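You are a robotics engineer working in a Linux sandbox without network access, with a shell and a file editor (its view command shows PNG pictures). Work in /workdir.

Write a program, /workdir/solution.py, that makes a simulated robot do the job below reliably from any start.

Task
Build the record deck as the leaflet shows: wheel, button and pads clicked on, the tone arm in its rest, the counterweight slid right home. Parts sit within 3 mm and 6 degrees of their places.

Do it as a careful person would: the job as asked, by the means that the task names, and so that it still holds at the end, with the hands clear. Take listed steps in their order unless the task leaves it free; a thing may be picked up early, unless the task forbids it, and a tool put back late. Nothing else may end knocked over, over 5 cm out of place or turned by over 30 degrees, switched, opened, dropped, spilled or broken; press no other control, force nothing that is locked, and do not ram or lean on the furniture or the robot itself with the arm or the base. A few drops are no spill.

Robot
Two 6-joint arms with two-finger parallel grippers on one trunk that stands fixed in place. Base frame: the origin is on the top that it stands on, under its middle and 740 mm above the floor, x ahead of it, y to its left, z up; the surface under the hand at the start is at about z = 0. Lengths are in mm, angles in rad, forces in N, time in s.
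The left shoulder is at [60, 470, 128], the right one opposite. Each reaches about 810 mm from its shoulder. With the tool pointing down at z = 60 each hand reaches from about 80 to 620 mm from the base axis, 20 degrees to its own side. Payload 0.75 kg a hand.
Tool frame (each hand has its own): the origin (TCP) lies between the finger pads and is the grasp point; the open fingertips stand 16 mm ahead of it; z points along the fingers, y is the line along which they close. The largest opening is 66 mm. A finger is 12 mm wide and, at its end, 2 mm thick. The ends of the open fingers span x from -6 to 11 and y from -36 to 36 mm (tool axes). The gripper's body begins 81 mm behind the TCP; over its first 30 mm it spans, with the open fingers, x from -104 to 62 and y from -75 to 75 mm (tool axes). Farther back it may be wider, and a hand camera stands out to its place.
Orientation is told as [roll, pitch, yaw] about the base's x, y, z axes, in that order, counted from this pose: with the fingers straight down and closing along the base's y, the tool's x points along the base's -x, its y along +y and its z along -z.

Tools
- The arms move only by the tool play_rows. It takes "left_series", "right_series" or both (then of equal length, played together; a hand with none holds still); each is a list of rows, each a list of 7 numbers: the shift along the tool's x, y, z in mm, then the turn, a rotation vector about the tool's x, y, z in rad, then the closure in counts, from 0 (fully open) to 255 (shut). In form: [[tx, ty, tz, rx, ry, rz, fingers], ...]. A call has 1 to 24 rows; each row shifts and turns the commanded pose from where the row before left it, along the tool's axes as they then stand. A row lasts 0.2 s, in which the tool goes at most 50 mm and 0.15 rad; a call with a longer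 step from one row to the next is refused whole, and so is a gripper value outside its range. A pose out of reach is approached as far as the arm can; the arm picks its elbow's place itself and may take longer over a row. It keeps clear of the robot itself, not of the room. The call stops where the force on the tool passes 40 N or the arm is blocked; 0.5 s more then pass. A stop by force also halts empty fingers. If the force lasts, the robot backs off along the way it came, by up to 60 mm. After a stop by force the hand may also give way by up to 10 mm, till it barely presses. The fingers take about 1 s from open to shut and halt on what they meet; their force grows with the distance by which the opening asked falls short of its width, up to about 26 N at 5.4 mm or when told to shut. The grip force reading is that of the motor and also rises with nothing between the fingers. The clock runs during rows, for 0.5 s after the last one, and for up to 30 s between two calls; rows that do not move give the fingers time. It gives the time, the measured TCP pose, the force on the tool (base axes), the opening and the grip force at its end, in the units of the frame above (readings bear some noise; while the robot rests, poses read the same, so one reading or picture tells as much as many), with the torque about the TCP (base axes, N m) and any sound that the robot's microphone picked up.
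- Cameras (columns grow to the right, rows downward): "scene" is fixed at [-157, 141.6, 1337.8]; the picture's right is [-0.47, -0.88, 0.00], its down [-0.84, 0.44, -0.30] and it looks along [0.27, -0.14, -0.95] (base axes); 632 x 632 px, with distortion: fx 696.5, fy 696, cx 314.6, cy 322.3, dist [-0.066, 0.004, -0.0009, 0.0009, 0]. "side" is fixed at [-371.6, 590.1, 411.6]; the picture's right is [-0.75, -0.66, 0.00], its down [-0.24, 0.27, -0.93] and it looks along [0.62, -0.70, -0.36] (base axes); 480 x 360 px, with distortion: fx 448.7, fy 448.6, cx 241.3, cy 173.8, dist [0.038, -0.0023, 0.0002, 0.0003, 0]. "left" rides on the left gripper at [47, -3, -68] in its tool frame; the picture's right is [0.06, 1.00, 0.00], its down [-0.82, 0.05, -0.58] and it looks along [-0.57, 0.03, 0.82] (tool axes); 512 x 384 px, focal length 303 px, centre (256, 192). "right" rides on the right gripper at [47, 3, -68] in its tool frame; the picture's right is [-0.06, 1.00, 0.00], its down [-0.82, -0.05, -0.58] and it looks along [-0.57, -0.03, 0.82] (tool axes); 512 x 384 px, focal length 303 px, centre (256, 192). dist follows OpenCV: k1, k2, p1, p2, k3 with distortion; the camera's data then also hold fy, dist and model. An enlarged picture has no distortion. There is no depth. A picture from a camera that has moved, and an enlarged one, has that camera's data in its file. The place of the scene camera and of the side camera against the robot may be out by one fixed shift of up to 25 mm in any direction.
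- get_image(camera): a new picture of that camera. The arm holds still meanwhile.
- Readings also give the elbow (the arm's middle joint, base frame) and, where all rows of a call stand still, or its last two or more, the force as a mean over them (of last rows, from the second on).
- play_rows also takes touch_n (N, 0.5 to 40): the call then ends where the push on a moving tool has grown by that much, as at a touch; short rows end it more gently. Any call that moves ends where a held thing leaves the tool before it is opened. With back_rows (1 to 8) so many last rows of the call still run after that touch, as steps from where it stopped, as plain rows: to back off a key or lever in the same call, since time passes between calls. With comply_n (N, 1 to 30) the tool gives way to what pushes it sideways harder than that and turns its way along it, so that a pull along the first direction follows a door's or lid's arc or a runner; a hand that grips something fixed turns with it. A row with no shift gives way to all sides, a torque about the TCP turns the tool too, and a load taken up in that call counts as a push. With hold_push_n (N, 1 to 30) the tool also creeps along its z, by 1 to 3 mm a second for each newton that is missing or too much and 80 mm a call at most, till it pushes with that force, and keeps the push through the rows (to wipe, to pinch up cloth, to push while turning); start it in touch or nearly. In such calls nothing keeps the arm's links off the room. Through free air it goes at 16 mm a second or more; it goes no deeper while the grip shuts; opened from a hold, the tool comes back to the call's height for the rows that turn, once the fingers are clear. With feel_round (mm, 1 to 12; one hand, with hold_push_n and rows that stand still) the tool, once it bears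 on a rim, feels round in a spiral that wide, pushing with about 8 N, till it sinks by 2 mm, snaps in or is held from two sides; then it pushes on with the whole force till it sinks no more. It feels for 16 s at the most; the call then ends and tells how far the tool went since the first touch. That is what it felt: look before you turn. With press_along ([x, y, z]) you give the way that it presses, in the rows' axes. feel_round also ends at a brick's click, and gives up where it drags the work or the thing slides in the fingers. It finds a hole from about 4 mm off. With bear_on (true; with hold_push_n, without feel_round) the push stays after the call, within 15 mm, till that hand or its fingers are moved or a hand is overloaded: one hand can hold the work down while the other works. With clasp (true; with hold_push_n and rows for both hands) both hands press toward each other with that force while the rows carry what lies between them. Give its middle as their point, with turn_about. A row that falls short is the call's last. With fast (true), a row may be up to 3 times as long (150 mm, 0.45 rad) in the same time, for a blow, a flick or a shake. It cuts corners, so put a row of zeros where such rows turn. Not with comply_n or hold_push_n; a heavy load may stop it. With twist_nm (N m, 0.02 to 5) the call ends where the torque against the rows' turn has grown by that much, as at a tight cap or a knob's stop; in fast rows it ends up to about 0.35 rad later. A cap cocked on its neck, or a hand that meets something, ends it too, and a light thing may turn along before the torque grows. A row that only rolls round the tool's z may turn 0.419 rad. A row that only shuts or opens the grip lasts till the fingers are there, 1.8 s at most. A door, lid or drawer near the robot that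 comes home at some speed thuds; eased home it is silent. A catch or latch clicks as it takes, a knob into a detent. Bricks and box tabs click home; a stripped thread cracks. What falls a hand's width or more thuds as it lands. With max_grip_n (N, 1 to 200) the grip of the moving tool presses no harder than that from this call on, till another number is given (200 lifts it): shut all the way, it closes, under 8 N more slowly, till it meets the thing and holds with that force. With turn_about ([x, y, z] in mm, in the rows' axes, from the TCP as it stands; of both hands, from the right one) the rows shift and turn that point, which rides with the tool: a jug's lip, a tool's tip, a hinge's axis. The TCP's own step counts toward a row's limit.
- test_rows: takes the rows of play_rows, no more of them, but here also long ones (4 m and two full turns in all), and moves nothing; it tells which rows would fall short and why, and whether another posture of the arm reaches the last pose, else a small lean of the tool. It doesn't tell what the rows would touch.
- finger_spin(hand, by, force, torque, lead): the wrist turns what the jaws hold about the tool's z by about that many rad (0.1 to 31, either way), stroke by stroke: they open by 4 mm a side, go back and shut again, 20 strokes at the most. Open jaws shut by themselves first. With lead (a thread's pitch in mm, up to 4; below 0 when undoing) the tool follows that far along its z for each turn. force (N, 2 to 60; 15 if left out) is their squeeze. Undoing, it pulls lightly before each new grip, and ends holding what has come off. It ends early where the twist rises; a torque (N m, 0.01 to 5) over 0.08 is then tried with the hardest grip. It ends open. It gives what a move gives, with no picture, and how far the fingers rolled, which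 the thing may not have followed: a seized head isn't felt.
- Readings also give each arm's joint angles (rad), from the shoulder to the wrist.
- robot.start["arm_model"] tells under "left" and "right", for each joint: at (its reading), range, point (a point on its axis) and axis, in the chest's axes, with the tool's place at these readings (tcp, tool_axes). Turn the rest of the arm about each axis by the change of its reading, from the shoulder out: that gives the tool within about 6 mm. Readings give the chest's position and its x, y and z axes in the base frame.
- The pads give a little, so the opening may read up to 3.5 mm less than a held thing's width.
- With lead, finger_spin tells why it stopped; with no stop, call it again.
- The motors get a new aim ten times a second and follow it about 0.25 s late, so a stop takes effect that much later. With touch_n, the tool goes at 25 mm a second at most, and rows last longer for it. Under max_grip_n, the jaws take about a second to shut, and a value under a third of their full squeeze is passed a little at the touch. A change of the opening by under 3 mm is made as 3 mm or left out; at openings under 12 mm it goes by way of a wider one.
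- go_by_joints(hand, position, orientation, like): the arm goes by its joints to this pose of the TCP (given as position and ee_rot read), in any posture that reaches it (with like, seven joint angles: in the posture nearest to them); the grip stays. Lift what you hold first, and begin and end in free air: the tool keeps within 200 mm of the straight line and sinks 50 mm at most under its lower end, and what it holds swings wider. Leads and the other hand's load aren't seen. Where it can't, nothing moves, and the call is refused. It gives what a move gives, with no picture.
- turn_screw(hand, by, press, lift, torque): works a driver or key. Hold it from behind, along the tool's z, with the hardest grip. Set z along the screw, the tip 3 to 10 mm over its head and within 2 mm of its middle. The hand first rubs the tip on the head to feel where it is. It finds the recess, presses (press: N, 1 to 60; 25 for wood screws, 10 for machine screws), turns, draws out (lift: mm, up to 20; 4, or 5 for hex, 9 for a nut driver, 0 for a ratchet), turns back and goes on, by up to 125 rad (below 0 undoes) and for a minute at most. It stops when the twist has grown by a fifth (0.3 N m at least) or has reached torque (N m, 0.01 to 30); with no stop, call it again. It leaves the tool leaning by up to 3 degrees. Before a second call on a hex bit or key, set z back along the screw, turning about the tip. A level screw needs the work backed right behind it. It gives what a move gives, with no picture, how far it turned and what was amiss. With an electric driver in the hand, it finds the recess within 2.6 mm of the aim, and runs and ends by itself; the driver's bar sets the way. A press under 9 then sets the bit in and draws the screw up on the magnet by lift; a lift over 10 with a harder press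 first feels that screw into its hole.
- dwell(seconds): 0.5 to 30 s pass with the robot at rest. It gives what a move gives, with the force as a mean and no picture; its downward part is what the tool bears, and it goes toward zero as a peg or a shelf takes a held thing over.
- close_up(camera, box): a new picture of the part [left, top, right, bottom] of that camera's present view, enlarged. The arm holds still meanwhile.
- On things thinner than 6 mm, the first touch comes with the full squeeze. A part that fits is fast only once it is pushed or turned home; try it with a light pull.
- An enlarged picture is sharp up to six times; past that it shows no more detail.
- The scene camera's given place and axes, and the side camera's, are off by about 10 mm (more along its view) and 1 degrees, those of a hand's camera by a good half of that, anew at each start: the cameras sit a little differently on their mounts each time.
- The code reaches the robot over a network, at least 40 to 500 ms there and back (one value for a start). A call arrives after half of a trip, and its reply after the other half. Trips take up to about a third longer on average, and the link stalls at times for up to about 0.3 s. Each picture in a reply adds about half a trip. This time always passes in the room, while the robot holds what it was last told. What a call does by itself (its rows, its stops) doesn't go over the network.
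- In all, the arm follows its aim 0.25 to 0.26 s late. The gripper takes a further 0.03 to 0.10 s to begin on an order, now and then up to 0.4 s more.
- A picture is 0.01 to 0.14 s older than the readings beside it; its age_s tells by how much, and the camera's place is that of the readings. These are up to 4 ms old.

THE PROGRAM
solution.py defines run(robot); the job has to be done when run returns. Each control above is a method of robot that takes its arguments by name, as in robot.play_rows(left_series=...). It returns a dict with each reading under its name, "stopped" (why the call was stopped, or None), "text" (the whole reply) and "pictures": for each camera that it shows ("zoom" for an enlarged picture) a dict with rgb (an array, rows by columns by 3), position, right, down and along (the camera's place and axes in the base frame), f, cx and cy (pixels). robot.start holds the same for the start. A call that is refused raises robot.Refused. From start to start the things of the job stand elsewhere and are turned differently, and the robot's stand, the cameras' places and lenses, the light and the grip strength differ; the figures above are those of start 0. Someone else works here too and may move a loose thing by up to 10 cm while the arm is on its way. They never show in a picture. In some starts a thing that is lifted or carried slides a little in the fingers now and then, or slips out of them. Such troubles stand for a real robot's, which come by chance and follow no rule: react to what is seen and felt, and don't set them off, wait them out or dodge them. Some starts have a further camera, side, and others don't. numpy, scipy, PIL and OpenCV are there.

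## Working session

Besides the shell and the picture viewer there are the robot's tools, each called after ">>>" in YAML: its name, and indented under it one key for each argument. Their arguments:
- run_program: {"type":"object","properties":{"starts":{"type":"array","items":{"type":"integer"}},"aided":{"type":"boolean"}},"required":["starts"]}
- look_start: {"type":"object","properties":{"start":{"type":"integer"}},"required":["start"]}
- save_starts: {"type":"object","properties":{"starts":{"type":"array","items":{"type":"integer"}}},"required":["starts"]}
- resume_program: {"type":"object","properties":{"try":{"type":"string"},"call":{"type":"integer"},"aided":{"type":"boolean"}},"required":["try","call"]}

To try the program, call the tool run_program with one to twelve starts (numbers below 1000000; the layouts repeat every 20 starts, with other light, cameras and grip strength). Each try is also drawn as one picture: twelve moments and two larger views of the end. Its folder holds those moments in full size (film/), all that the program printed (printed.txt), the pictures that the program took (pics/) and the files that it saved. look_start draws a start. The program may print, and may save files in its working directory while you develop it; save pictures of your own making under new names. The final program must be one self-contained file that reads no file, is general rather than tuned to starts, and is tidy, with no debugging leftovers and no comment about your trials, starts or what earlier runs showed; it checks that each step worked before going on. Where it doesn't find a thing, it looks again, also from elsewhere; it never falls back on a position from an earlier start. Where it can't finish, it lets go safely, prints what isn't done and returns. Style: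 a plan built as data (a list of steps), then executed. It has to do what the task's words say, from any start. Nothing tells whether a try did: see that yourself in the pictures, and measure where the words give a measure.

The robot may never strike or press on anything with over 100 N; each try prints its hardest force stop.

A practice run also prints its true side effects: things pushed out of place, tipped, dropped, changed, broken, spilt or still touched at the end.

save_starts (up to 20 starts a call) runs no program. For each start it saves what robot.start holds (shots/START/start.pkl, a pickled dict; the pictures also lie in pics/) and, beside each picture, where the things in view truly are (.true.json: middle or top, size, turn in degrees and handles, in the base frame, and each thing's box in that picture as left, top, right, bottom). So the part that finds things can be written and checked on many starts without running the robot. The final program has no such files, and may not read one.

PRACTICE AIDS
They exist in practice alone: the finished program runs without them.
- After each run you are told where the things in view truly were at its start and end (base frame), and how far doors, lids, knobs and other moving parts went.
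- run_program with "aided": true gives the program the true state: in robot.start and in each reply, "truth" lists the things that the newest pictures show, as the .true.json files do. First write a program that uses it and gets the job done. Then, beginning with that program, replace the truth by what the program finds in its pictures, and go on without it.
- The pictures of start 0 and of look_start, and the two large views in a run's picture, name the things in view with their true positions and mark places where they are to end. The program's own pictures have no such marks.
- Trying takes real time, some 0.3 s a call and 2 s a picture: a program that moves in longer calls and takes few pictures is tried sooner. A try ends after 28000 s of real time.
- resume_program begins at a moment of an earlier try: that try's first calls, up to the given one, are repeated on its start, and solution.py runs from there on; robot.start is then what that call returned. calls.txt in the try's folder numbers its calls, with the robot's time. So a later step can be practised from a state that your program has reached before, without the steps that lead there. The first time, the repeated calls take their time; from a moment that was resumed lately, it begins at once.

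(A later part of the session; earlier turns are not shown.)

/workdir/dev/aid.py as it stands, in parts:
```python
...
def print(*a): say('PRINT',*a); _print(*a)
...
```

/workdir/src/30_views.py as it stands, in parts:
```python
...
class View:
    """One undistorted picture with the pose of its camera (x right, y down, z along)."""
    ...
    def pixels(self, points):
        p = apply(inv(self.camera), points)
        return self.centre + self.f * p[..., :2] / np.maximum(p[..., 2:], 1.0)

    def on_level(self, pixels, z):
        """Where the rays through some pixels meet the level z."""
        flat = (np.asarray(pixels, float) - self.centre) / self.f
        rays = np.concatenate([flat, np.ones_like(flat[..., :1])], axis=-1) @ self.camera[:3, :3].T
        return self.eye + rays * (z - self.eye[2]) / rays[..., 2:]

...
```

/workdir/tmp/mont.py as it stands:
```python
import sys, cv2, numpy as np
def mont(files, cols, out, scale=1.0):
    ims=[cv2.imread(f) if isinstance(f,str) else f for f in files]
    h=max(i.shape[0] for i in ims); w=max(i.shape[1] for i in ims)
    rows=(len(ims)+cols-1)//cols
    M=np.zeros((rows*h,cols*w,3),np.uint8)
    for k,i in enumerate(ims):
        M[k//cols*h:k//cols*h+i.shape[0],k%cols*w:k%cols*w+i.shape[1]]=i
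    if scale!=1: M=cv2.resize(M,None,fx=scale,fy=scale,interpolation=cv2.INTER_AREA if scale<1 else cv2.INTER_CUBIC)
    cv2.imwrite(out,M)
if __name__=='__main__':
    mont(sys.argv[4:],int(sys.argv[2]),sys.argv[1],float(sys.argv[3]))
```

>>> run_program:
  starts: [21,23,24,25,26,28,29,31,32,35,38,39]
  aided: true

```text
start 21: the program ran to its end; ended at 51 s after 63 calls; force stops 0; side effects: none; picture: runs/032_start21/film.png
truly, at the start (base frame, mm): brass bearing middle [237.0, -134.0, 10.0], turned -9.0 degrees; platter spindle middle [485.0, -256.0, 45.0], turned -99.0 degrees; spoked platter middle [373.0, 286.0, 31.0], turned -91.0 degrees; arm pillar middle [365.0, -436.0, 11.0], turned -2.0 degrees; arm rest middle [445.0, -185.0, 44.0], turned -90.0 degrees; silver tone arm middle [356.0, -325.0, 30.0], turned -90.0 degrees; counterweight middle [443.0, -226.0, 19.0], turned -156.0 degrees; drive wheel middle [246.0, -287.0, 19.0], turned 21.0 degrees; cream start button middle [379.0, -238.0, 17.0], turned -37.0 degrees; red record pad middle [220.0, 388.0, 14.0], turned -75.0 degrees; red record pad middle [133.0, 252.0, 6.0], turned -108.0 degrees; red record pad middle [227.0, 228.0, 14.0], turned -91.0 degrees; record deck plinth middle [320.0, 20.0, 26.0], turned -90.0 degrees; parts board middle [350.0, -260.0, 17.0], turned -90.0 degrees; leaflet middle [603.0, 78.0, 133.0], turned -89.0 degrees; parts board middle [333.0, 286.0, 14.0], turned -91.0 degrees
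truly, at the end (base frame, mm): brass bearing middle [237.0, -134.0, 10.0], turned -9.0 degrees; platter spindle middle [485.0, -256.0, 45.0], turned -99.0 degrees; spoked platter middle [373.0, 286.0, 31.0], turned -91.0 degrees; arm pillar middle [365.0, -436.0, 11.0], turned -2.0 degrees; arm rest middle [445.0, -185.0, 44.0], turned -90.0 degrees; silver tone arm middle [356.0, -325.0, 30.0], turned -90.0 degrees; counterweight middle [443.0, -226.0, 19.0], turned -156.0 degrees; drive wheel middle [246.0, -287.0, 19.0], turned 21.0 degrees; cream start button middle [379.0, -238.0, 17.0], turned -37.0 degrees; red record pad middle [220.0, 388.0, 14.0], turned -75.0 degrees; red record pad middle [133.0, 252.0, 6.0], turned -108.0 degrees; red record pad middle [227.0, 228.0, 14.0], turned -91.0 degrees; parts board middle [333.0, 286.0, 14.0], turned -91.0 degrees; parts board middle [350.0, -260.0, 17.0], turned -90.0 degrees

start 23: the program ran to its end; ended at 48 s after 64 calls; force stops 0; side effects: none; picture: runs/032_start23/film.png
truly, at the start (base frame, mm): brass bearing middle [161.0, -234.0, 24.0], turned -69.0 degrees; platter spindle middle [417.0, -277.0, 45.0], turned -101.0 degrees; spoked platter middle [340.0, 250.0, 31.0], turned -90.0 degrees; arm pillar middle [321.0, -177.0, 36.0], turned -49.0 degrees; arm rest middle [395.0, -235.0, 44.0], turned -90.0 degrees; silver tone arm middle [306.0, -375.0, 30.0], turned -90.0 degrees; counterweight middle [345.0, -258.0, 19.0], turned 85.0 degrees; drive wheel middle [151.0, -298.0, 14.0], turned -169.0 degrees; cream start button middle [297.0, -258.0, 17.0], turned -129.0 degrees; red record pad middle [221.0, 353.0, 14.0], turned -105.0 degrees; red record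 pad middle [200.0, 215.0, 14.0], turned -141.0 degrees; red record pad middle [164.0, 162.0, 14.0], turned -161.0 degrees; record deck plinth middle [270.0, -30.0, 26.0], turned -90.0 degrees; parts board middle [300.0, -310.0, 17.0], turned -90.0 degrees; leaflet middle [560.0, -30.0, 133.0], turned -90.0 degrees; parts board middle [300.0, 250.0, 14.0], turned -90.0 degrees
truly, at the end (base frame, mm): brass bearing middle [161.0, -234.0, 24.0], turned -69.0 degrees; platter spindle middle [417.0, -277.0, 45.0], turned -101.0 degrees; spoked platter middle [340.0, 250.0, 31.0], turned -90.0 degrees; arm pillar middle [321.0, -177.0, 36.0], turned -49.0 degrees; arm rest middle [395.0, -235.0, 44.0], turned -90.0 degrees; silver tone arm middle [306.0, -375.0, 30.0], turned -90.0 degrees; counterweight middle [345.0, -258.0, 19.0], turned 85.0 degrees; drive wheel middle [151.0, -298.0, 14.0], turned -169.0 degrees; cream start button middle [297.0, -258.0, 17.0], turned -129.0 degrees; red record pad middle [221.0, 353.0, 14.0], turned -105.0 degrees; red record pad middle [200.0, 215.0, 14.0], turned -141.0 degrees; red record pad middle [164.0, 162.0, 14.0], turned -161.0 degrees; parts board middle [300.0, -310.0, 17.0], turned -90.0 degrees; parts board middle [300.0, 250.0, 14.0], turned -90.0 degrees

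start 24: the program ran to its end; ended at 48 s after 60 calls; force stops 0; side effects: none; picture: runs/032_start24/film.png
truly, at the start (base frame, mm): brass bearing middle [164.0, -190.0, 10.0], turned -170.0 degrees; platter spindle middle [370.0, -458.0, 10.0], turned -180.0 degrees; spoked platter middle [339.0, 282.0, 31.0], turned -86.0 degrees; arm pillar middle [295.0, -210.0, 44.0], turned -137.0 degrees; arm rest middle [387.0, -235.0, 44.0], turned -86.0 degrees; silver tone arm middle [308.0, -381.0, 30.0], turned -86.0 degrees; counterweight middle [454.0, -287.0, 6.0], turned -77.0 degrees; drive wheel middle [197.0, -282.0, 19.0], turned -2.0 degrees; cream start button middle [327.0, -316.0, 17.0], turned -74.0 degrees; red record pad middle [159.0, 337.0, 14.0], turned 180.0 degrees; red record pad middle [184.0, 254.0, 14.0], turned -75.0 degrees; red record pad middle [205.0, 183.0, 14.0], turned -174.0 degrees; record deck plinth middle [270.0, -30.0, 26.0], turned -90.0 degrees; leaflet middle [566.0, -75.0, 133.0], turned -89.0 degrees; parts board middle [298.0, -317.0, 17.0], turned -86.0 degrees; parts board middle [299.0, 278.0, 14.0], turned -86.0 degrees
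truly, at the end (base frame, mm): brass bearing middle [164.0, -190.0, 10.0], turned -170.0 degrees; platter spindle middle [370.0, -458.0, 10.0], turned -180.0 degrees; spoked platter middle [339.0, 282.0, 31.0], turned -86.0 degrees; arm pillar middle [295.0, -210.0, 44.0], turned -137.0 degrees; arm rest middle [387.0, -235.0, 44.0], turned -86.0 degrees; silver tone arm middle [308.0, -381.0, 30.0], turned -86.0 degrees; counterweight middle [454.0, -287.0, 6.0], turned -77.0 degrees; drive wheel middle [197.0, -282.0, 19.0], turned -2.0 degrees; cream start button middle [327.0, -316.0, 17.0], turned -74.0 degrees; red record pad middle [159.0, 337.0, 14.0], turned 180.0 degrees; red record pad middle [184.0, 254.0, 14.0], turned -75.0 degrees; red record pad middle [205.0, 183.0, 14.0], turned -174.0 degrees; parts board middle [298.0, -317.0, 17.0], turned -86.0 degrees; parts board middle [299.0, 278.0, 14.0], turned -86.0 degrees

start 25: the program ran to its end; ended at 56 s after 55 calls; force stops 0; side effects: none; picture: runs/032_start25/film.png
truly, at the start (base frame, mm): brass bearing middle [227.0, -166.0, 24.0], turned 53.0 degrees; platter spindle middle [458.0, -81.0, 10.0], turned -179.0 degrees; spoked platter middle [384.0, 316.0, 31.0], turned -91.0 degrees; arm pillar middle [313.0, -372.0, 44.0], turned -136.0 degrees; arm rest middle [443.0, -192.0, 44.0], turned -91.0 degrees; silver tone arm middle [351.0, -330.0, 30.0], turned -91.0 degrees; counterweight middle [505.0, -269.0, 6.0], turned 100.0 degrees; drive wheel middle [211.0, -265.0, 20.0], turned 60.0 degrees; cream start button middle [377.0, -216.0, 17.0], turned -134.0 degrees; red record pad middle [255.0, 411.0, 14.0], turned -76.0 degrees; red record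 pad middle [210.0, 288.0, 14.0], turned -5.0 degrees; red record pad middle [201.0, 187.0, 6.0], turned 2.0 degrees; record deck plinth middle [320.0, 20.0, 26.0], turned -90.0 degrees; parts board middle [347.0, -264.0, 17.0], turned -91.0 degrees; leaflet middle [608.0, 28.0, 133.0], turned -89.0 degrees; parts board middle [344.0, 317.0, 14.0], turned -91.0 degrees
truly, at the end (base frame, mm): brass bearing middle [227.0, -166.0, 24.0], turned 53.0 degrees; platter spindle middle [458.0, -81.0, 10.0], turned -179.0 degrees; spoked platter middle [384.0, 316.0, 31.0], turned -91.0 degrees; arm pillar middle [313.0, -372.0, 44.0], turned -136.0 degrees; arm rest middle [443.0, -192.0, 44.0], turned -91.0 degrees; silver tone arm middle [351.0, -330.0, 30.0], turned -91.0 degrees; counterweight middle [505.0, -269.0, 6.0], turned 100.0 degrees; drive wheel middle [211.0, -265.0, 20.0], turned 60.0 degrees; cream start button middle [377.0, -216.0, 17.0], turned -134.0 degrees; red record pad middle [255.0, 411.0, 14.0], turned -76.0 degrees; red record pad middle [210.0, 288.0, 14.0], turned -5.0 degrees; red record pad middle [201.0, 187.0, 6.0], turned 2.0 degrees; parts board middle [344.0, 317.0, 14.0], turned -91.0 degrees; parts board middle [347.0, -264.0, 17.0], turned -91.0 degrees

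start 26: the program ran to its end; ended at 40 s after 61 calls; force stops 0; side effects: none; picture: runs/032_start26/film.png
truly, at the start (base frame, mm): brass bearing middle [222.0, -188.0, 24.0], turned -113.0 degrees; platter spindle middle [453.0, -374.0, 37.0], turned 174.0 degrees; spoked platter middle [382.0, 319.0, 31.0], turned -86.0 degrees; arm pillar middle [452.0, -230.0, 44.0], turned -30.0 degrees; arm rest middle [445.0, -185.0, 44.0], turned -90.0 degrees; silver tone arm middle [356.0, -325.0, 30.0], turned -90.0 degrees; counterweight middle [431.0, -291.0, 19.0], turned 21.0 degrees; drive wheel middle [156.0, -276.0, 12.0], turned -157.0 degrees; cream start button middle [325.0, -205.0, 17.0], turned 148.0 degrees; red record pad middle [229.0, 387.0, 14.0], turned -21.0 degrees; red record pad middle [139.0, 296.0, 6.0], turned 151.0 degrees; red record pad middle [201.0, 225.0, 11.0], turned -111.0 degrees; record deck plinth middle [320.0, 20.0, 26.0], turned -90.0 degrees; parts board middle [350.0, -260.0, 17.0], turned -90.0 degrees; leaflet middle [613.0, 9.0, 133.0], turned -89.0 degrees; parts board middle [342.0, 316.0, 14.0], turned -86.0 degrees
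truly, at the end (base frame, mm): brass bearing middle [222.0, -188.0, 24.0], turned -113.0 degrees; platter spindle middle [453.0, -374.0, 37.0], turned 174.0 degrees; spoked platter middle [382.0, 319.0, 31.0], turned -86.0 degrees; arm pillar middle [452.0, -230.0, 44.0], turned -30.0 degrees; arm rest middle [445.0, -185.0, 44.0], turned -90.0 degrees; silver tone arm middle [356.0, -325.0, 30.0], turned -90.0 degrees; counterweight middle [431.0, -291.0, 19.0], turned 21.0 degrees; drive wheel middle [156.0, -276.0, 12.0], turned -157.0 degrees; cream start button middle [325.0, -205.0, 17.0], turned 148.0 degrees; red record pad middle [229.0, 387.0, 14.0], turned -21.0 degrees; red record pad middle [139.0, 296.0, 6.0], turned 151.0 degrees; red record pad middle [201.0, 225.0, 11.0], turned -111.0 degrees; parts board middle [342.0, 316.0, 14.0], turned -86.0 degrees; parts board middle [350.0, -260.0, 17.0], turned -90.0 degrees

start 28: the program ran to its end; ended at 46 s after 64 calls; force stops 0; side effects: none; picture: runs/032_start28/film.png
truly, at the start (base frame, mm): brass bearing middle [165.0, -240.0, 24.0], turned 57.0 degrees; platter spindle middle [295.0, -175.0, 31.0], turned 104.0 degrees; spoked platter middle [340.0, 250.0, 31.0], turned -90.0 degrees; arm pillar middle [508.0, -316.0, 11.0], turned 98.0 degrees; arm rest middle [395.0, -235.0, 44.0], turned -90.0 degrees; silver tone arm middle [306.0, -375.0, 30.0], turned -90.0 degrees; counterweight middle [375.0, -305.0, 19.0], turned -90.0 degrees; drive wheel middle [164.0, -310.0, 20.0], turned -80.0 degrees; cream start button middle [283.0, -276.0, 17.0], turned 47.0 degrees; red record pad middle [223.0, 299.0, 14.0], turned -69.0 degrees; red record pad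 middle [121.0, 243.0, 6.0], turned 159.0 degrees; red record pad middle [180.0, 151.0, 14.0], turned 32.0 degrees; record deck plinth middle [270.0, -30.0, 26.0], turned -90.0 degrees; parts board middle [300.0, -310.0, 17.0], turned -90.0 degrees; leaflet middle [558.0, -4.0, 133.0], turned -91.0 degrees; parts board middle [300.0, 250.0, 14.0], turned -90.0 degrees
truly, at the end (base frame, mm): brass bearing middle [165.0, -240.0, 24.0], turned 57.0 degrees; platter spindle middle [295.0, -175.0, 31.0], turned 104.0 degrees; spoked platter middle [340.0, 250.0, 31.0], turned -90.0 degrees; arm pillar middle [508.0, -316.0, 11.0], turned 98.0 degrees; arm rest middle [395.0, -235.0, 44.0], turned -90.0 degrees; silver tone arm middle [306.0, -375.0, 30.0], turned -90.0 degrees; counterweight middle [375.0, -305.0, 19.0], turned -90.0 degrees; drive wheel middle [164.0, -310.0, 20.0], turned -80.0 degrees; cream start button middle [283.0, -276.0, 17.0], turned 47.0 degrees; red record pad middle [223.0, 299.0, 14.0], turned -69.0 degrees; red record pad middle [121.0, 243.0, 6.0], turned 159.0 degrees; red record pad middle [180.0, 151.0, 14.0], turned 32.0 degrees; parts board middle [300.0, -310.0, 17.0], turned -90.0 degrees; parts board middle [300.0, 250.0, 14.0], turned -90.0 degrees

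start 29: the program ran to its end; ended at 52 s after 64 calls; force stops 0; side effects: none; picture: runs/032_start29/film.png
truly, at the start (base frame, mm): brass bearing middle [211.0, -224.0, 24.0], turned -15.0 degrees; platter spindle middle [499.0, -347.0, 37.0], turned -111.0 degrees; spoked platter middle [378.0, 263.0, 31.0], turned -89.0 degrees; arm pillar middle [433.0, -427.0, 36.0], turned -22.0 degrees; arm rest middle [437.0, -221.0, 44.0], turned -89.0 degrees; silver tone arm middle [351.0, -363.0, 30.0], turned -89.0 degrees; counterweight middle [427.0, -267.0, 20.0], turned -113.0 degrees; drive wheel middle [217.0, -265.0, 20.0], turned -81.0 degrees; cream start button middle [360.0, -278.0, 17.0], turned -77.0 degrees; red record pad middle [205.0, 341.0, 14.0], turned 78.0 degrees; red record pad middle [167.0, 185.0, 6.0], turned -101.0 degrees; red record pad middle [229.0, 141.0, 10.0], turned 164.0 degrees; parts board middle [338.0, 262.0, 14.0], turned -89.0 degrees; parts board middle [344.0, -298.0, 17.0], turned -89.0 degrees; record deck plinth middle [320.0, -30.0, 26.0], turned -90.0 degrees
truly, at the end (base frame, mm): brass bearing middle [211.0, -224.0, 24.0], turned -15.0 degrees; platter spindle middle [499.0, -347.0, 37.0], turned -111.0 degrees; spoked platter middle [378.0, 263.0, 31.0], turned -89.0 degrees; arm pillar middle [433.0, -427.0, 36.0], turned -22.0 degrees; arm rest middle [437.0, -221.0, 44.0], turned -89.0 degrees; silver tone arm middle [351.0, -363.0, 30.0], turned -89.0 degrees; counterweight middle [427.0, -267.0, 20.0], turned -113.0 degrees; drive wheel middle [217.0, -265.0, 20.0], turned -81.0 degrees; cream start button middle [360.0, -278.0, 17.0], turned -77.0 degrees; red record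 pad middle [205.0, 341.0, 14.0], turned 78.0 degrees; red record pad middle [167.0, 185.0, 6.0], turned -101.0 degrees; red record pad middle [229.0, 141.0, 10.0], turned 164.0 degrees; parts board middle [344.0, -298.0, 17.0], turned -89.0 degrees; parts board middle [338.0, 262.0, 14.0], turned -89.0 degrees

start 31: the program ran to its end; ended at 42 s after 61 calls; force stops 0; side effects: none; picture: runs/032_start31/film.png
truly, at the start (base frame, mm): brass bearing middle [200.0, -235.0, 24.0], turned -90.0 degrees; platter spindle middle [278.0, -239.0, 45.0], turned -123.0 degrees; spoked platter middle [345.0, 247.0, 31.0], turned -90.0 degrees; arm pillar middle [382.0, -181.0, 11.0], turned -81.0 degrees; arm rest middle [395.0, -235.0, 44.0], turned -90.0 degrees; silver tone arm middle [306.0, -375.0, 30.0], turned -90.0 degrees; counterweight middle [398.0, -301.0, 19.0], turned 2.0 degrees; drive wheel middle [154.0, -255.0, 14.0], turned -173.0 degrees; cream start button middle [339.0, -310.0, 17.0], turned -98.0 degrees; red record pad middle [159.0, 309.0, 11.0], turned -66.0 degrees; red record pad middle [168.0, 254.0, 14.0], turned -177.0 degrees; red record pad middle [172.0, 156.0, 14.0], turned -32.0 degrees; record deck plinth middle [270.0, -30.0, 26.0], turned -90.0 degrees; leaflet middle [563.0, -32.0, 133.0], turned -90.0 degrees; parts board middle [300.0, -310.0, 17.0], turned -90.0 degrees; parts board middle [305.0, 247.0, 14.0], turned -90.0 degrees
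truly, at the end (base frame, mm): brass bearing middle [200.0, -235.0, 24.0], turned -90.0 degrees; platter spindle middle [278.0, -239.0, 45.0], turned -123.0 degrees; spoked platter middle [345.0, 247.0, 31.0], turned -90.0 degrees; arm pillar middle [382.0, -181.0, 11.0], turned -81.0 degrees; arm rest middle [395.0, -235.0, 44.0], turned -90.0 degrees; silver tone arm middle [306.0, -375.0, 30.0], turned -90.0 degrees; counterweight middle [398.0, -301.0, 19.0], turned 2.0 degrees; drive wheel middle [154.0, -255.0, 14.0], turned -173.0 degrees; cream start button middle [339.0, -310.0, 17.0], turned -98.0 degrees; red record pad middle [159.0, 309.0, 11.0], turned -66.0 degrees; red record pad middle [168.0, 254.0, 14.0], turned -177.0 degrees; red record pad middle [172.0, 156.0, 14.0], turned -32.0 degrees; parts board middle [300.0, -310.0, 17.0], turned -90.0 degrees; parts board middle [305.0, 247.0, 14.0], turned -90.0 degrees

start 32: the program ran to its end; ended at 63 s after 61 calls; force stops 0; side effects: none; picture: runs/032_start32/film.png
truly, at the start (base frame, mm): brass bearing middle [193.0, -188.0, 14.0], turned 173.0 degrees; platter spindle middle [334.0, -315.0, 45.0], turned 116.0 degrees; spoked platter middle [332.0, 257.0, 31.0], turned -84.0 degrees; arm pillar middle [304.0, -224.0, 44.0], turned -9.0 degrees; arm rest middle [399.0, -229.0, 44.0], turned -89.0 degrees; silver tone arm middle [313.0, -371.0, 30.0], turned -89.0 degrees; counterweight middle [406.0, -266.0, 19.0], turned -21.0 degrees; drive wheel middle [180.0, -356.0, 19.0], turned -9.0 degrees; cream start button middle [278.0, -273.0, 17.0], turned -171.0 degrees; red record pad middle [152.0, 333.0, 14.0], turned 146.0 degrees; red record pad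 middle [209.0, 265.0, 14.0], turned -67.0 degrees; red record pad middle [193.0, 146.0, 14.0], turned -106.0 degrees; record deck plinth middle [270.0, -30.0, 26.0], turned -90.0 degrees; parts board middle [305.0, -306.0, 17.0], turned -89.0 degrees; leaflet middle [560.0, -30.0, 133.0], turned -90.0 degrees; parts board middle [292.0, 252.0, 14.0], turned -84.0 degrees
truly, at the end (base frame, mm): brass bearing middle [193.0, -188.0, 14.0], turned 173.0 degrees; platter spindle middle [334.0, -315.0, 45.0], turned 116.0 degrees; spoked platter middle [332.0, 257.0, 31.0], turned -84.0 degrees; arm pillar middle [304.0, -224.0, 44.0], turned -9.0 degrees; arm rest middle [399.0, -229.0, 44.0], turned -89.0 degrees; silver tone arm middle [313.0, -371.0, 30.0], turned -89.0 degrees; counterweight middle [406.0, -266.0, 19.0], turned -21.0 degrees; drive wheel middle [180.0, -356.0, 19.0], turned -9.0 degrees; cream start button middle [278.0, -273.0, 17.0], turned -171.0 degrees; red record pad middle [152.0, 333.0, 14.0], turned 146.0 degrees; red record pad middle [209.0, 265.0, 14.0], turned -67.0 degrees; red record pad middle [193.0, 146.0, 14.0], turned -106.0 degrees; parts board middle [305.0, -306.0, 17.0], turned -89.0 degrees; parts board middle [292.0, 252.0, 14.0], turned -84.0 degrees

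start 35: the program ran to its end; ended at 58 s after 61 calls; force stops 0; side effects: none; picture: runs/032_start35/film.png
truly, at the start (base frame, mm): brass bearing middle [200.0, -235.0, 24.0], turned -90.0 degrees; platter spindle middle [305.0, -227.0, 45.0], turned -175.0 degrees; spoked platter middle [340.0, 250.0, 31.0], turned -90.0 degrees; arm pillar middle [365.0, -177.0, 36.0], turned 29.0 degrees; arm rest middle [395.0, -235.0, 44.0], turned -90.0 degrees; silver tone arm middle [306.0, -375.0, 30.0], turned -90.0 degrees; counterweight middle [412.0, -324.0, 19.0], turned 15.0 degrees; drive wheel middle [222.0, -335.0, 20.0], turned 14.0 degrees; cream start button middle [340.0, -267.0, 17.0], turned 79.0 degrees; red record pad middle [194.0, 327.0, 14.0], turned -111.0 degrees; red record pad middle [123.0, 256.0, 6.0], turned -37.0 degrees; red record pad middle [166.0, 131.0, 10.0], turned 103.0 degrees; record deck plinth middle [270.0, -30.0, 26.0], turned -90.0 degrees; leaflet middle [560.0, -34.0, 133.0], turned -92.0 degrees; parts board middle [300.0, -310.0, 17.0], turned -90.0 degrees; parts board middle [300.0, 250.0, 14.0], turned -90.0 degrees
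truly, at the end (base frame, mm): brass bearing middle [200.0, -235.0, 24.0], turned -90.0 degrees; platter spindle middle [305.0, -227.0, 45.0], turned -175.0 degrees; spoked platter middle [340.0, 250.0, 31.0], turned -90.0 degrees; arm pillar middle [365.0, -177.0, 36.0], turned 29.0 degrees; arm rest middle [395.0, -235.0, 44.0], turned -90.0 degrees; silver tone arm middle [306.0, -375.0, 30.0], turned -90.0 degrees; counterweight middle [412.0, -324.0, 19.0], turned 15.0 degrees; drive wheel middle [222.0, -335.0, 20.0], turned 14.0 degrees; cream start button middle [340.0, -267.0, 17.0], turned 79.0 degrees; red record pad middle [194.0, 327.0, 14.0], turned -111.0 degrees; red record pad middle [123.0, 256.0, 6.0], turned -37.0 degrees; red record pad middle [166.0, 131.0, 10.0], turned 103.0 degrees; parts board middle [300.0, -310.0, 17.0], turned -90.0 degrees; parts board middle [300.0, 250.0, 14.0], turned -90.0 degrees

start 38: the program ran to its end; ended at 51 s after 61 calls; force stops 0; side effects: none; picture: runs/032_start38/film.png
truly, at the start (base frame, mm): brass bearing middle [97.0, -225.0, 16.0], turned -65.0 degrees; platter spindle middle [269.0, -418.0, 45.0], turned -72.0 degrees; spoked platter middle [340.0, 244.0, 31.0], turned -94.0 degrees; arm pillar middle [283.0, -235.0, 44.0], turned -171.0 degrees; arm rest middle [391.0, -236.0, 44.0], turned -89.0 degrees; silver tone arm middle [306.0, -378.0, 30.0], turned -88.0 degrees; counterweight middle [418.0, -268.0, 20.0], turned 87.0 degrees; drive wheel middle [167.0, -352.0, 19.0], turned 167.0 degrees; cream start button middle [328.0, -275.0, 17.0], turned -163.0 degrees; red record pad middle [204.0, 345.0, 14.0], turned -154.0 degrees; red record pad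 middle [15.0, 189.0, 6.0], turned -19.0 degrees; red record pad middle [191.0, 193.0, 14.0], turned -94.0 degrees; record deck plinth middle [270.0, -30.0, 26.0], turned -90.0 degrees; parts board middle [298.0, -313.0, 17.0], turned -89.0 degrees; leaflet middle [563.0, -51.0, 133.0], turned -91.0 degrees; parts board middle [300.0, 247.0, 14.0], turned -94.0 degrees
truly, at the end (base frame, mm): brass bearing middle [97.0, -225.0, 16.0], turned -65.0 degrees; platter spindle middle [269.0, -418.0, 45.0], turned -72.0 degrees; spoked platter middle [340.0, 244.0, 31.0], turned -94.0 degrees; arm pillar middle [283.0, -235.0, 44.0], turned -171.0 degrees; arm rest middle [391.0, -236.0, 44.0], turned -89.0 degrees; silver tone arm middle [306.0, -378.0, 30.0], turned -88.0 degrees; counterweight middle [418.0, -268.0, 20.0], turned 87.0 degrees; drive wheel middle [167.0, -352.0, 19.0], turned 167.0 degrees; cream start button middle [328.0, -275.0, 17.0], turned -163.0 degrees; red record pad middle [204.0, 345.0, 14.0], turned -154.0 degrees; red record pad middle [15.0, 189.0, 6.0], turned -19.0 degrees; red record pad middle [191.0, 193.0, 14.0], turned -94.0 degrees; parts board middle [298.0, -313.0, 17.0], turned -89.0 degrees; parts board middle [300.0, 247.0, 14.0], turned -94.0 degrees

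start 39: the program ran to its end; ended at 52 s after 61 calls; force stops 0; side effects: none; picture: runs/032_start39/film.png
truly, at the start (base frame, mm): brass bearing middle [256.0, -133.0, 10.0], turned 6.0 degrees; platter spindle middle [536.0, -247.0, 10.0], turned -80.0 degrees; spoked platter middle [390.0, 300.0, 31.0], turned -90.0 degrees; arm pillar middle [387.0, -227.0, 44.0], turned -14.0 degrees; arm rest middle [445.0, -185.0, 44.0], turned -90.0 degrees; silver tone arm middle [356.0, -325.0, 30.0], turned -90.0 degrees; counterweight middle [446.0, -239.0, 19.0], turned 145.0 degrees; drive wheel middle [253.0, -230.0, 20.0], turned -92.0 degrees; cream start button middle [330.0, -255.0, 17.0], turned -90.0 degrees; red record pad middle [263.0, 378.0, 14.0], turned 92.0 degrees; red record pad middle [168.0, 254.0, 6.0], turned -97.0 degrees; red record pad middle [245.0, 240.0, 14.0], turned -90.0 degrees; record deck plinth middle [320.0, 20.0, 26.0], turned -90.0 degrees; parts board middle [350.0, -260.0, 17.0], turned -90.0 degrees; parts board middle [350.0, 300.0, 14.0], turned -90.0 degrees; leaflet middle [604.0, 24.0, 133.0], turned -90.0 degrees
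truly, at the end (base frame, mm): brass bearing middle [256.0, -133.0, 10.0], turned 6.0 degrees; platter spindle middle [536.0, -247.0, 10.0], turned -80.0 degrees; spoked platter middle [390.0, 300.0, 31.0], turned -90.0 degrees; arm pillar middle [387.0, -227.0, 44.0], turned -14.0 degrees; arm rest middle [445.0, -185.0, 44.0], turned -90.0 degrees; silver tone arm middle [356.0, -325.0, 30.0], turned -90.0 degrees; counterweight middle [446.0, -239.0, 19.0], turned 145.0 degrees; drive wheel middle [253.0, -230.0, 20.0], turned -92.0 degrees; cream start button middle [330.0, -255.0, 17.0], turned -90.0 degrees; red record pad middle [263.0, 378.0, 14.0], turned 92.0 degrees; red record pad middle [168.0, 254.0, 6.0], turned -97.0 degrees; red record pad middle [245.0, 240.0, 14.0], turned -90.0 degrees; parts board middle [350.0, 300.0, 14.0], turned -90.0 degrees; parts board middle [350.0, -260.0, 17.0], turned -90.0 degrees
```

```bash
cd /workdir
cat > dev/data.py <<'E'
exec(open('/workdir/dev/lib.py').read()); exec(open('/workdir/dev/world.py').read())
STARTS=[21,23,24,25,26,28,29,31,32,35,38,39]
def big(p): return {**p,'rgb':cv2.imdecode(p['rgb'],1)}
def data(s):
    D=pickle.load(open(f'/workdir/runs/032_start{s}/data.pkl','rb')); D['start']['pictures']={k:big(v) for k,v in D['start']['pictures'].items()}
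    for k in('scene','whole'): D[k]=big(D[k])
    D['tiles']=[big(t) for t in D['tiles']]; D['cal']=[(*c[:3],big(c[3])) for c in D['cal']]; D['above']=[(*a[:3],big(a[3]),[big(t) for t in a[4]]) for a in D['above']]
    return D
class Stub:
    def __init__(s,D): s.start=D['start']
E
cat > tmp/t.py <<'E'
exec(open('/workdir/dev/data.py').read())
def mosaic(views,low,high,scale):
    eye=views[0].eye; size=np.round((np.array(high)-low)*scale).astype(int)
    f=scale*eye[2]
    out=View(dict(rgb=np.zeros((size[0],size[1],3)),f=f,cx=(high[1]-eye[1])*scale,cy=(high[0]-eye[0])*scale,position=eye,right=-Y,down=-X,along=-Z))
    total=np.zeros(size,np.float32)
    for v in views:
        src=np.array([(0,0),(v.size[0],0),v.size,(0,v.size[1])],np.float32)
        H=cv2.getPerspectiveTransform(src,out.pixels(v.on_level(src,0)).astype(np.float32))
        w=cv2.distanceTransform(np.pad(np.ones(v.size[::-1]-4,np.uint8),2),cv2.DIST_L1,3)
        w=cv2.warpPerspective(w,H,tuple(out.size)); out.rgb+=w[...,None]*cv2.warpPerspective(v.rgb,H,tuple(out.size)); total+=w
    out.rgb/=np.maximum(total,1e-6)[...,None]; return out
ims=[]
for s in STARTS:
    D=data(s); v=mosaic([View(t) for t in D['tiles']],(-20,-540),(600,520),2)
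    cv2.imwrite(f'tmp/mo{s}.png',v.rgb[:,:,::-1]); print(s,len(D['tiles']),[len(a[4]) for a in D['above']],np.round(D['tiles'][0]['along']-D['scene']['along'],3),np.round([D['tiles'][0][k] for k in('f','cx','cy')]))
E
python3 tmp/t.py; python3 tmp/mont.py tmp/m.png 3 0.24 tmp/mo*.png tmp/mo2[0-9].png >/dev/null; python3 tmp/mont.py tmp/m.png 3 0.24 tmp/mo[23]*.png
```

```text
21 14 [4, 4, 4] [0. 0. 0.] [2002. 1152.  675.]
23 15 [4, 4, 4] [0. 0. 0.] [1925.  907.  890.]
24 11 [4, 4, 4] [0. 0. 0.] [1984. 1160.  908.]
25 6 [4, 4, 4] [0. 0. 0.] [1171.  740.  173.]
26 12 [4, 4, 4] [0. 0. 0.] [2758. 1119.  598.]
28 15 [4, 4, 4] [0. 0. 0.] [1922.  916.  924.]
29 15 [4, 4, 4] [0. 0. 0.] [2091. 1028.  922.]
31 12 [4, 4, 4] [0. 0. 0.] [2021.  966.  378.]
32 12 [4, 4, 4] [0. 0. 0.] [2661. 1085.  930.]
35 12 [4, 4, 4] [0. 0. 0.] [2598. 1058.  804.]
38 12 [4, 4, 4] [0. 0. 0.] [2580. 1007.  653.]
39 12 [4, 4, 4] [0. 0. 0.] [1978.  971. 1112.][ WARN:0@1.445] global loadsave.cpp:1063 imwrite_ Unsupported depth image for selected encoder is fallbacked to CV_8U.
```

View /workdir/tmp/m.png

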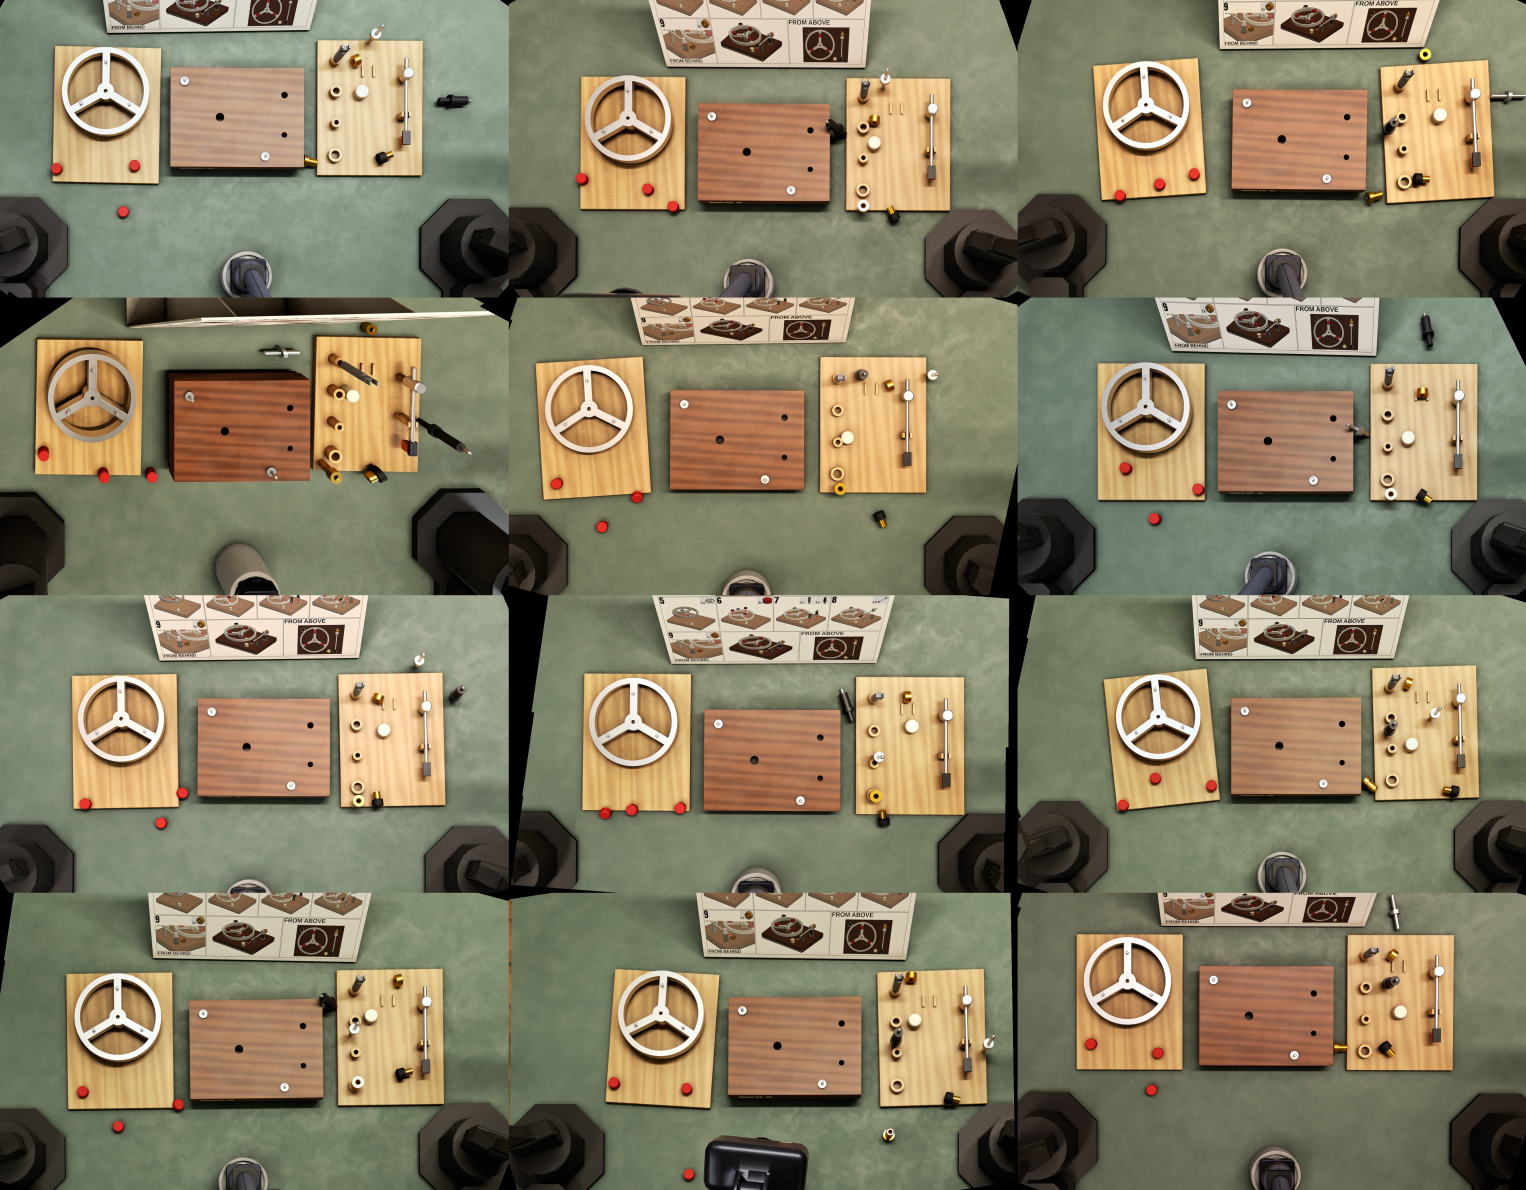

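```bash
cd /workdir && cat >> tmp/t.py <<'E'
ims=[]
D=data(25); print(D['scene']['position'],D['scene']['along'],D['scene']['f'],D['scene']['rgb'].shape)
cv2.imwrite('tmp/a0.png',D['scene']['rgb'][:,:,::-1])
for i,s in enumerate((23,28)):
    cv2.imwrite(f'tmp/a{i+1}.png',cv2.imread(f'tmp/mo{s}.png')[260:900,1300:1940])
for i,s in enumerate((23,28,21)):
    D=data(s); a=D['above'][1]; v=mosaic([View(t) for t in a[4]],(130,-440),(470,-100),1.88); cv2.imwrite(f'tmp/a{i+3}.png',v.rgb[:,:,::-1].astype(np.uint8)); print(v.eye)
E
sed -i 's/^for s in STARTS:/for s in []:/' tmp/t.py; python3 tmp/t.py; python3 tmp/mont.py tmp/m.png 3 0.8 tmp/a[0-5].png
```

```text
[866.  465.3 611.8] [-0.686 -0.471 -0.555] 517.4 (632, 632, 3)
[ 142.8 -343.   309. ]
[ 141.8 -343.3  310. ]
[ 142.2 -344.   309.4]
```

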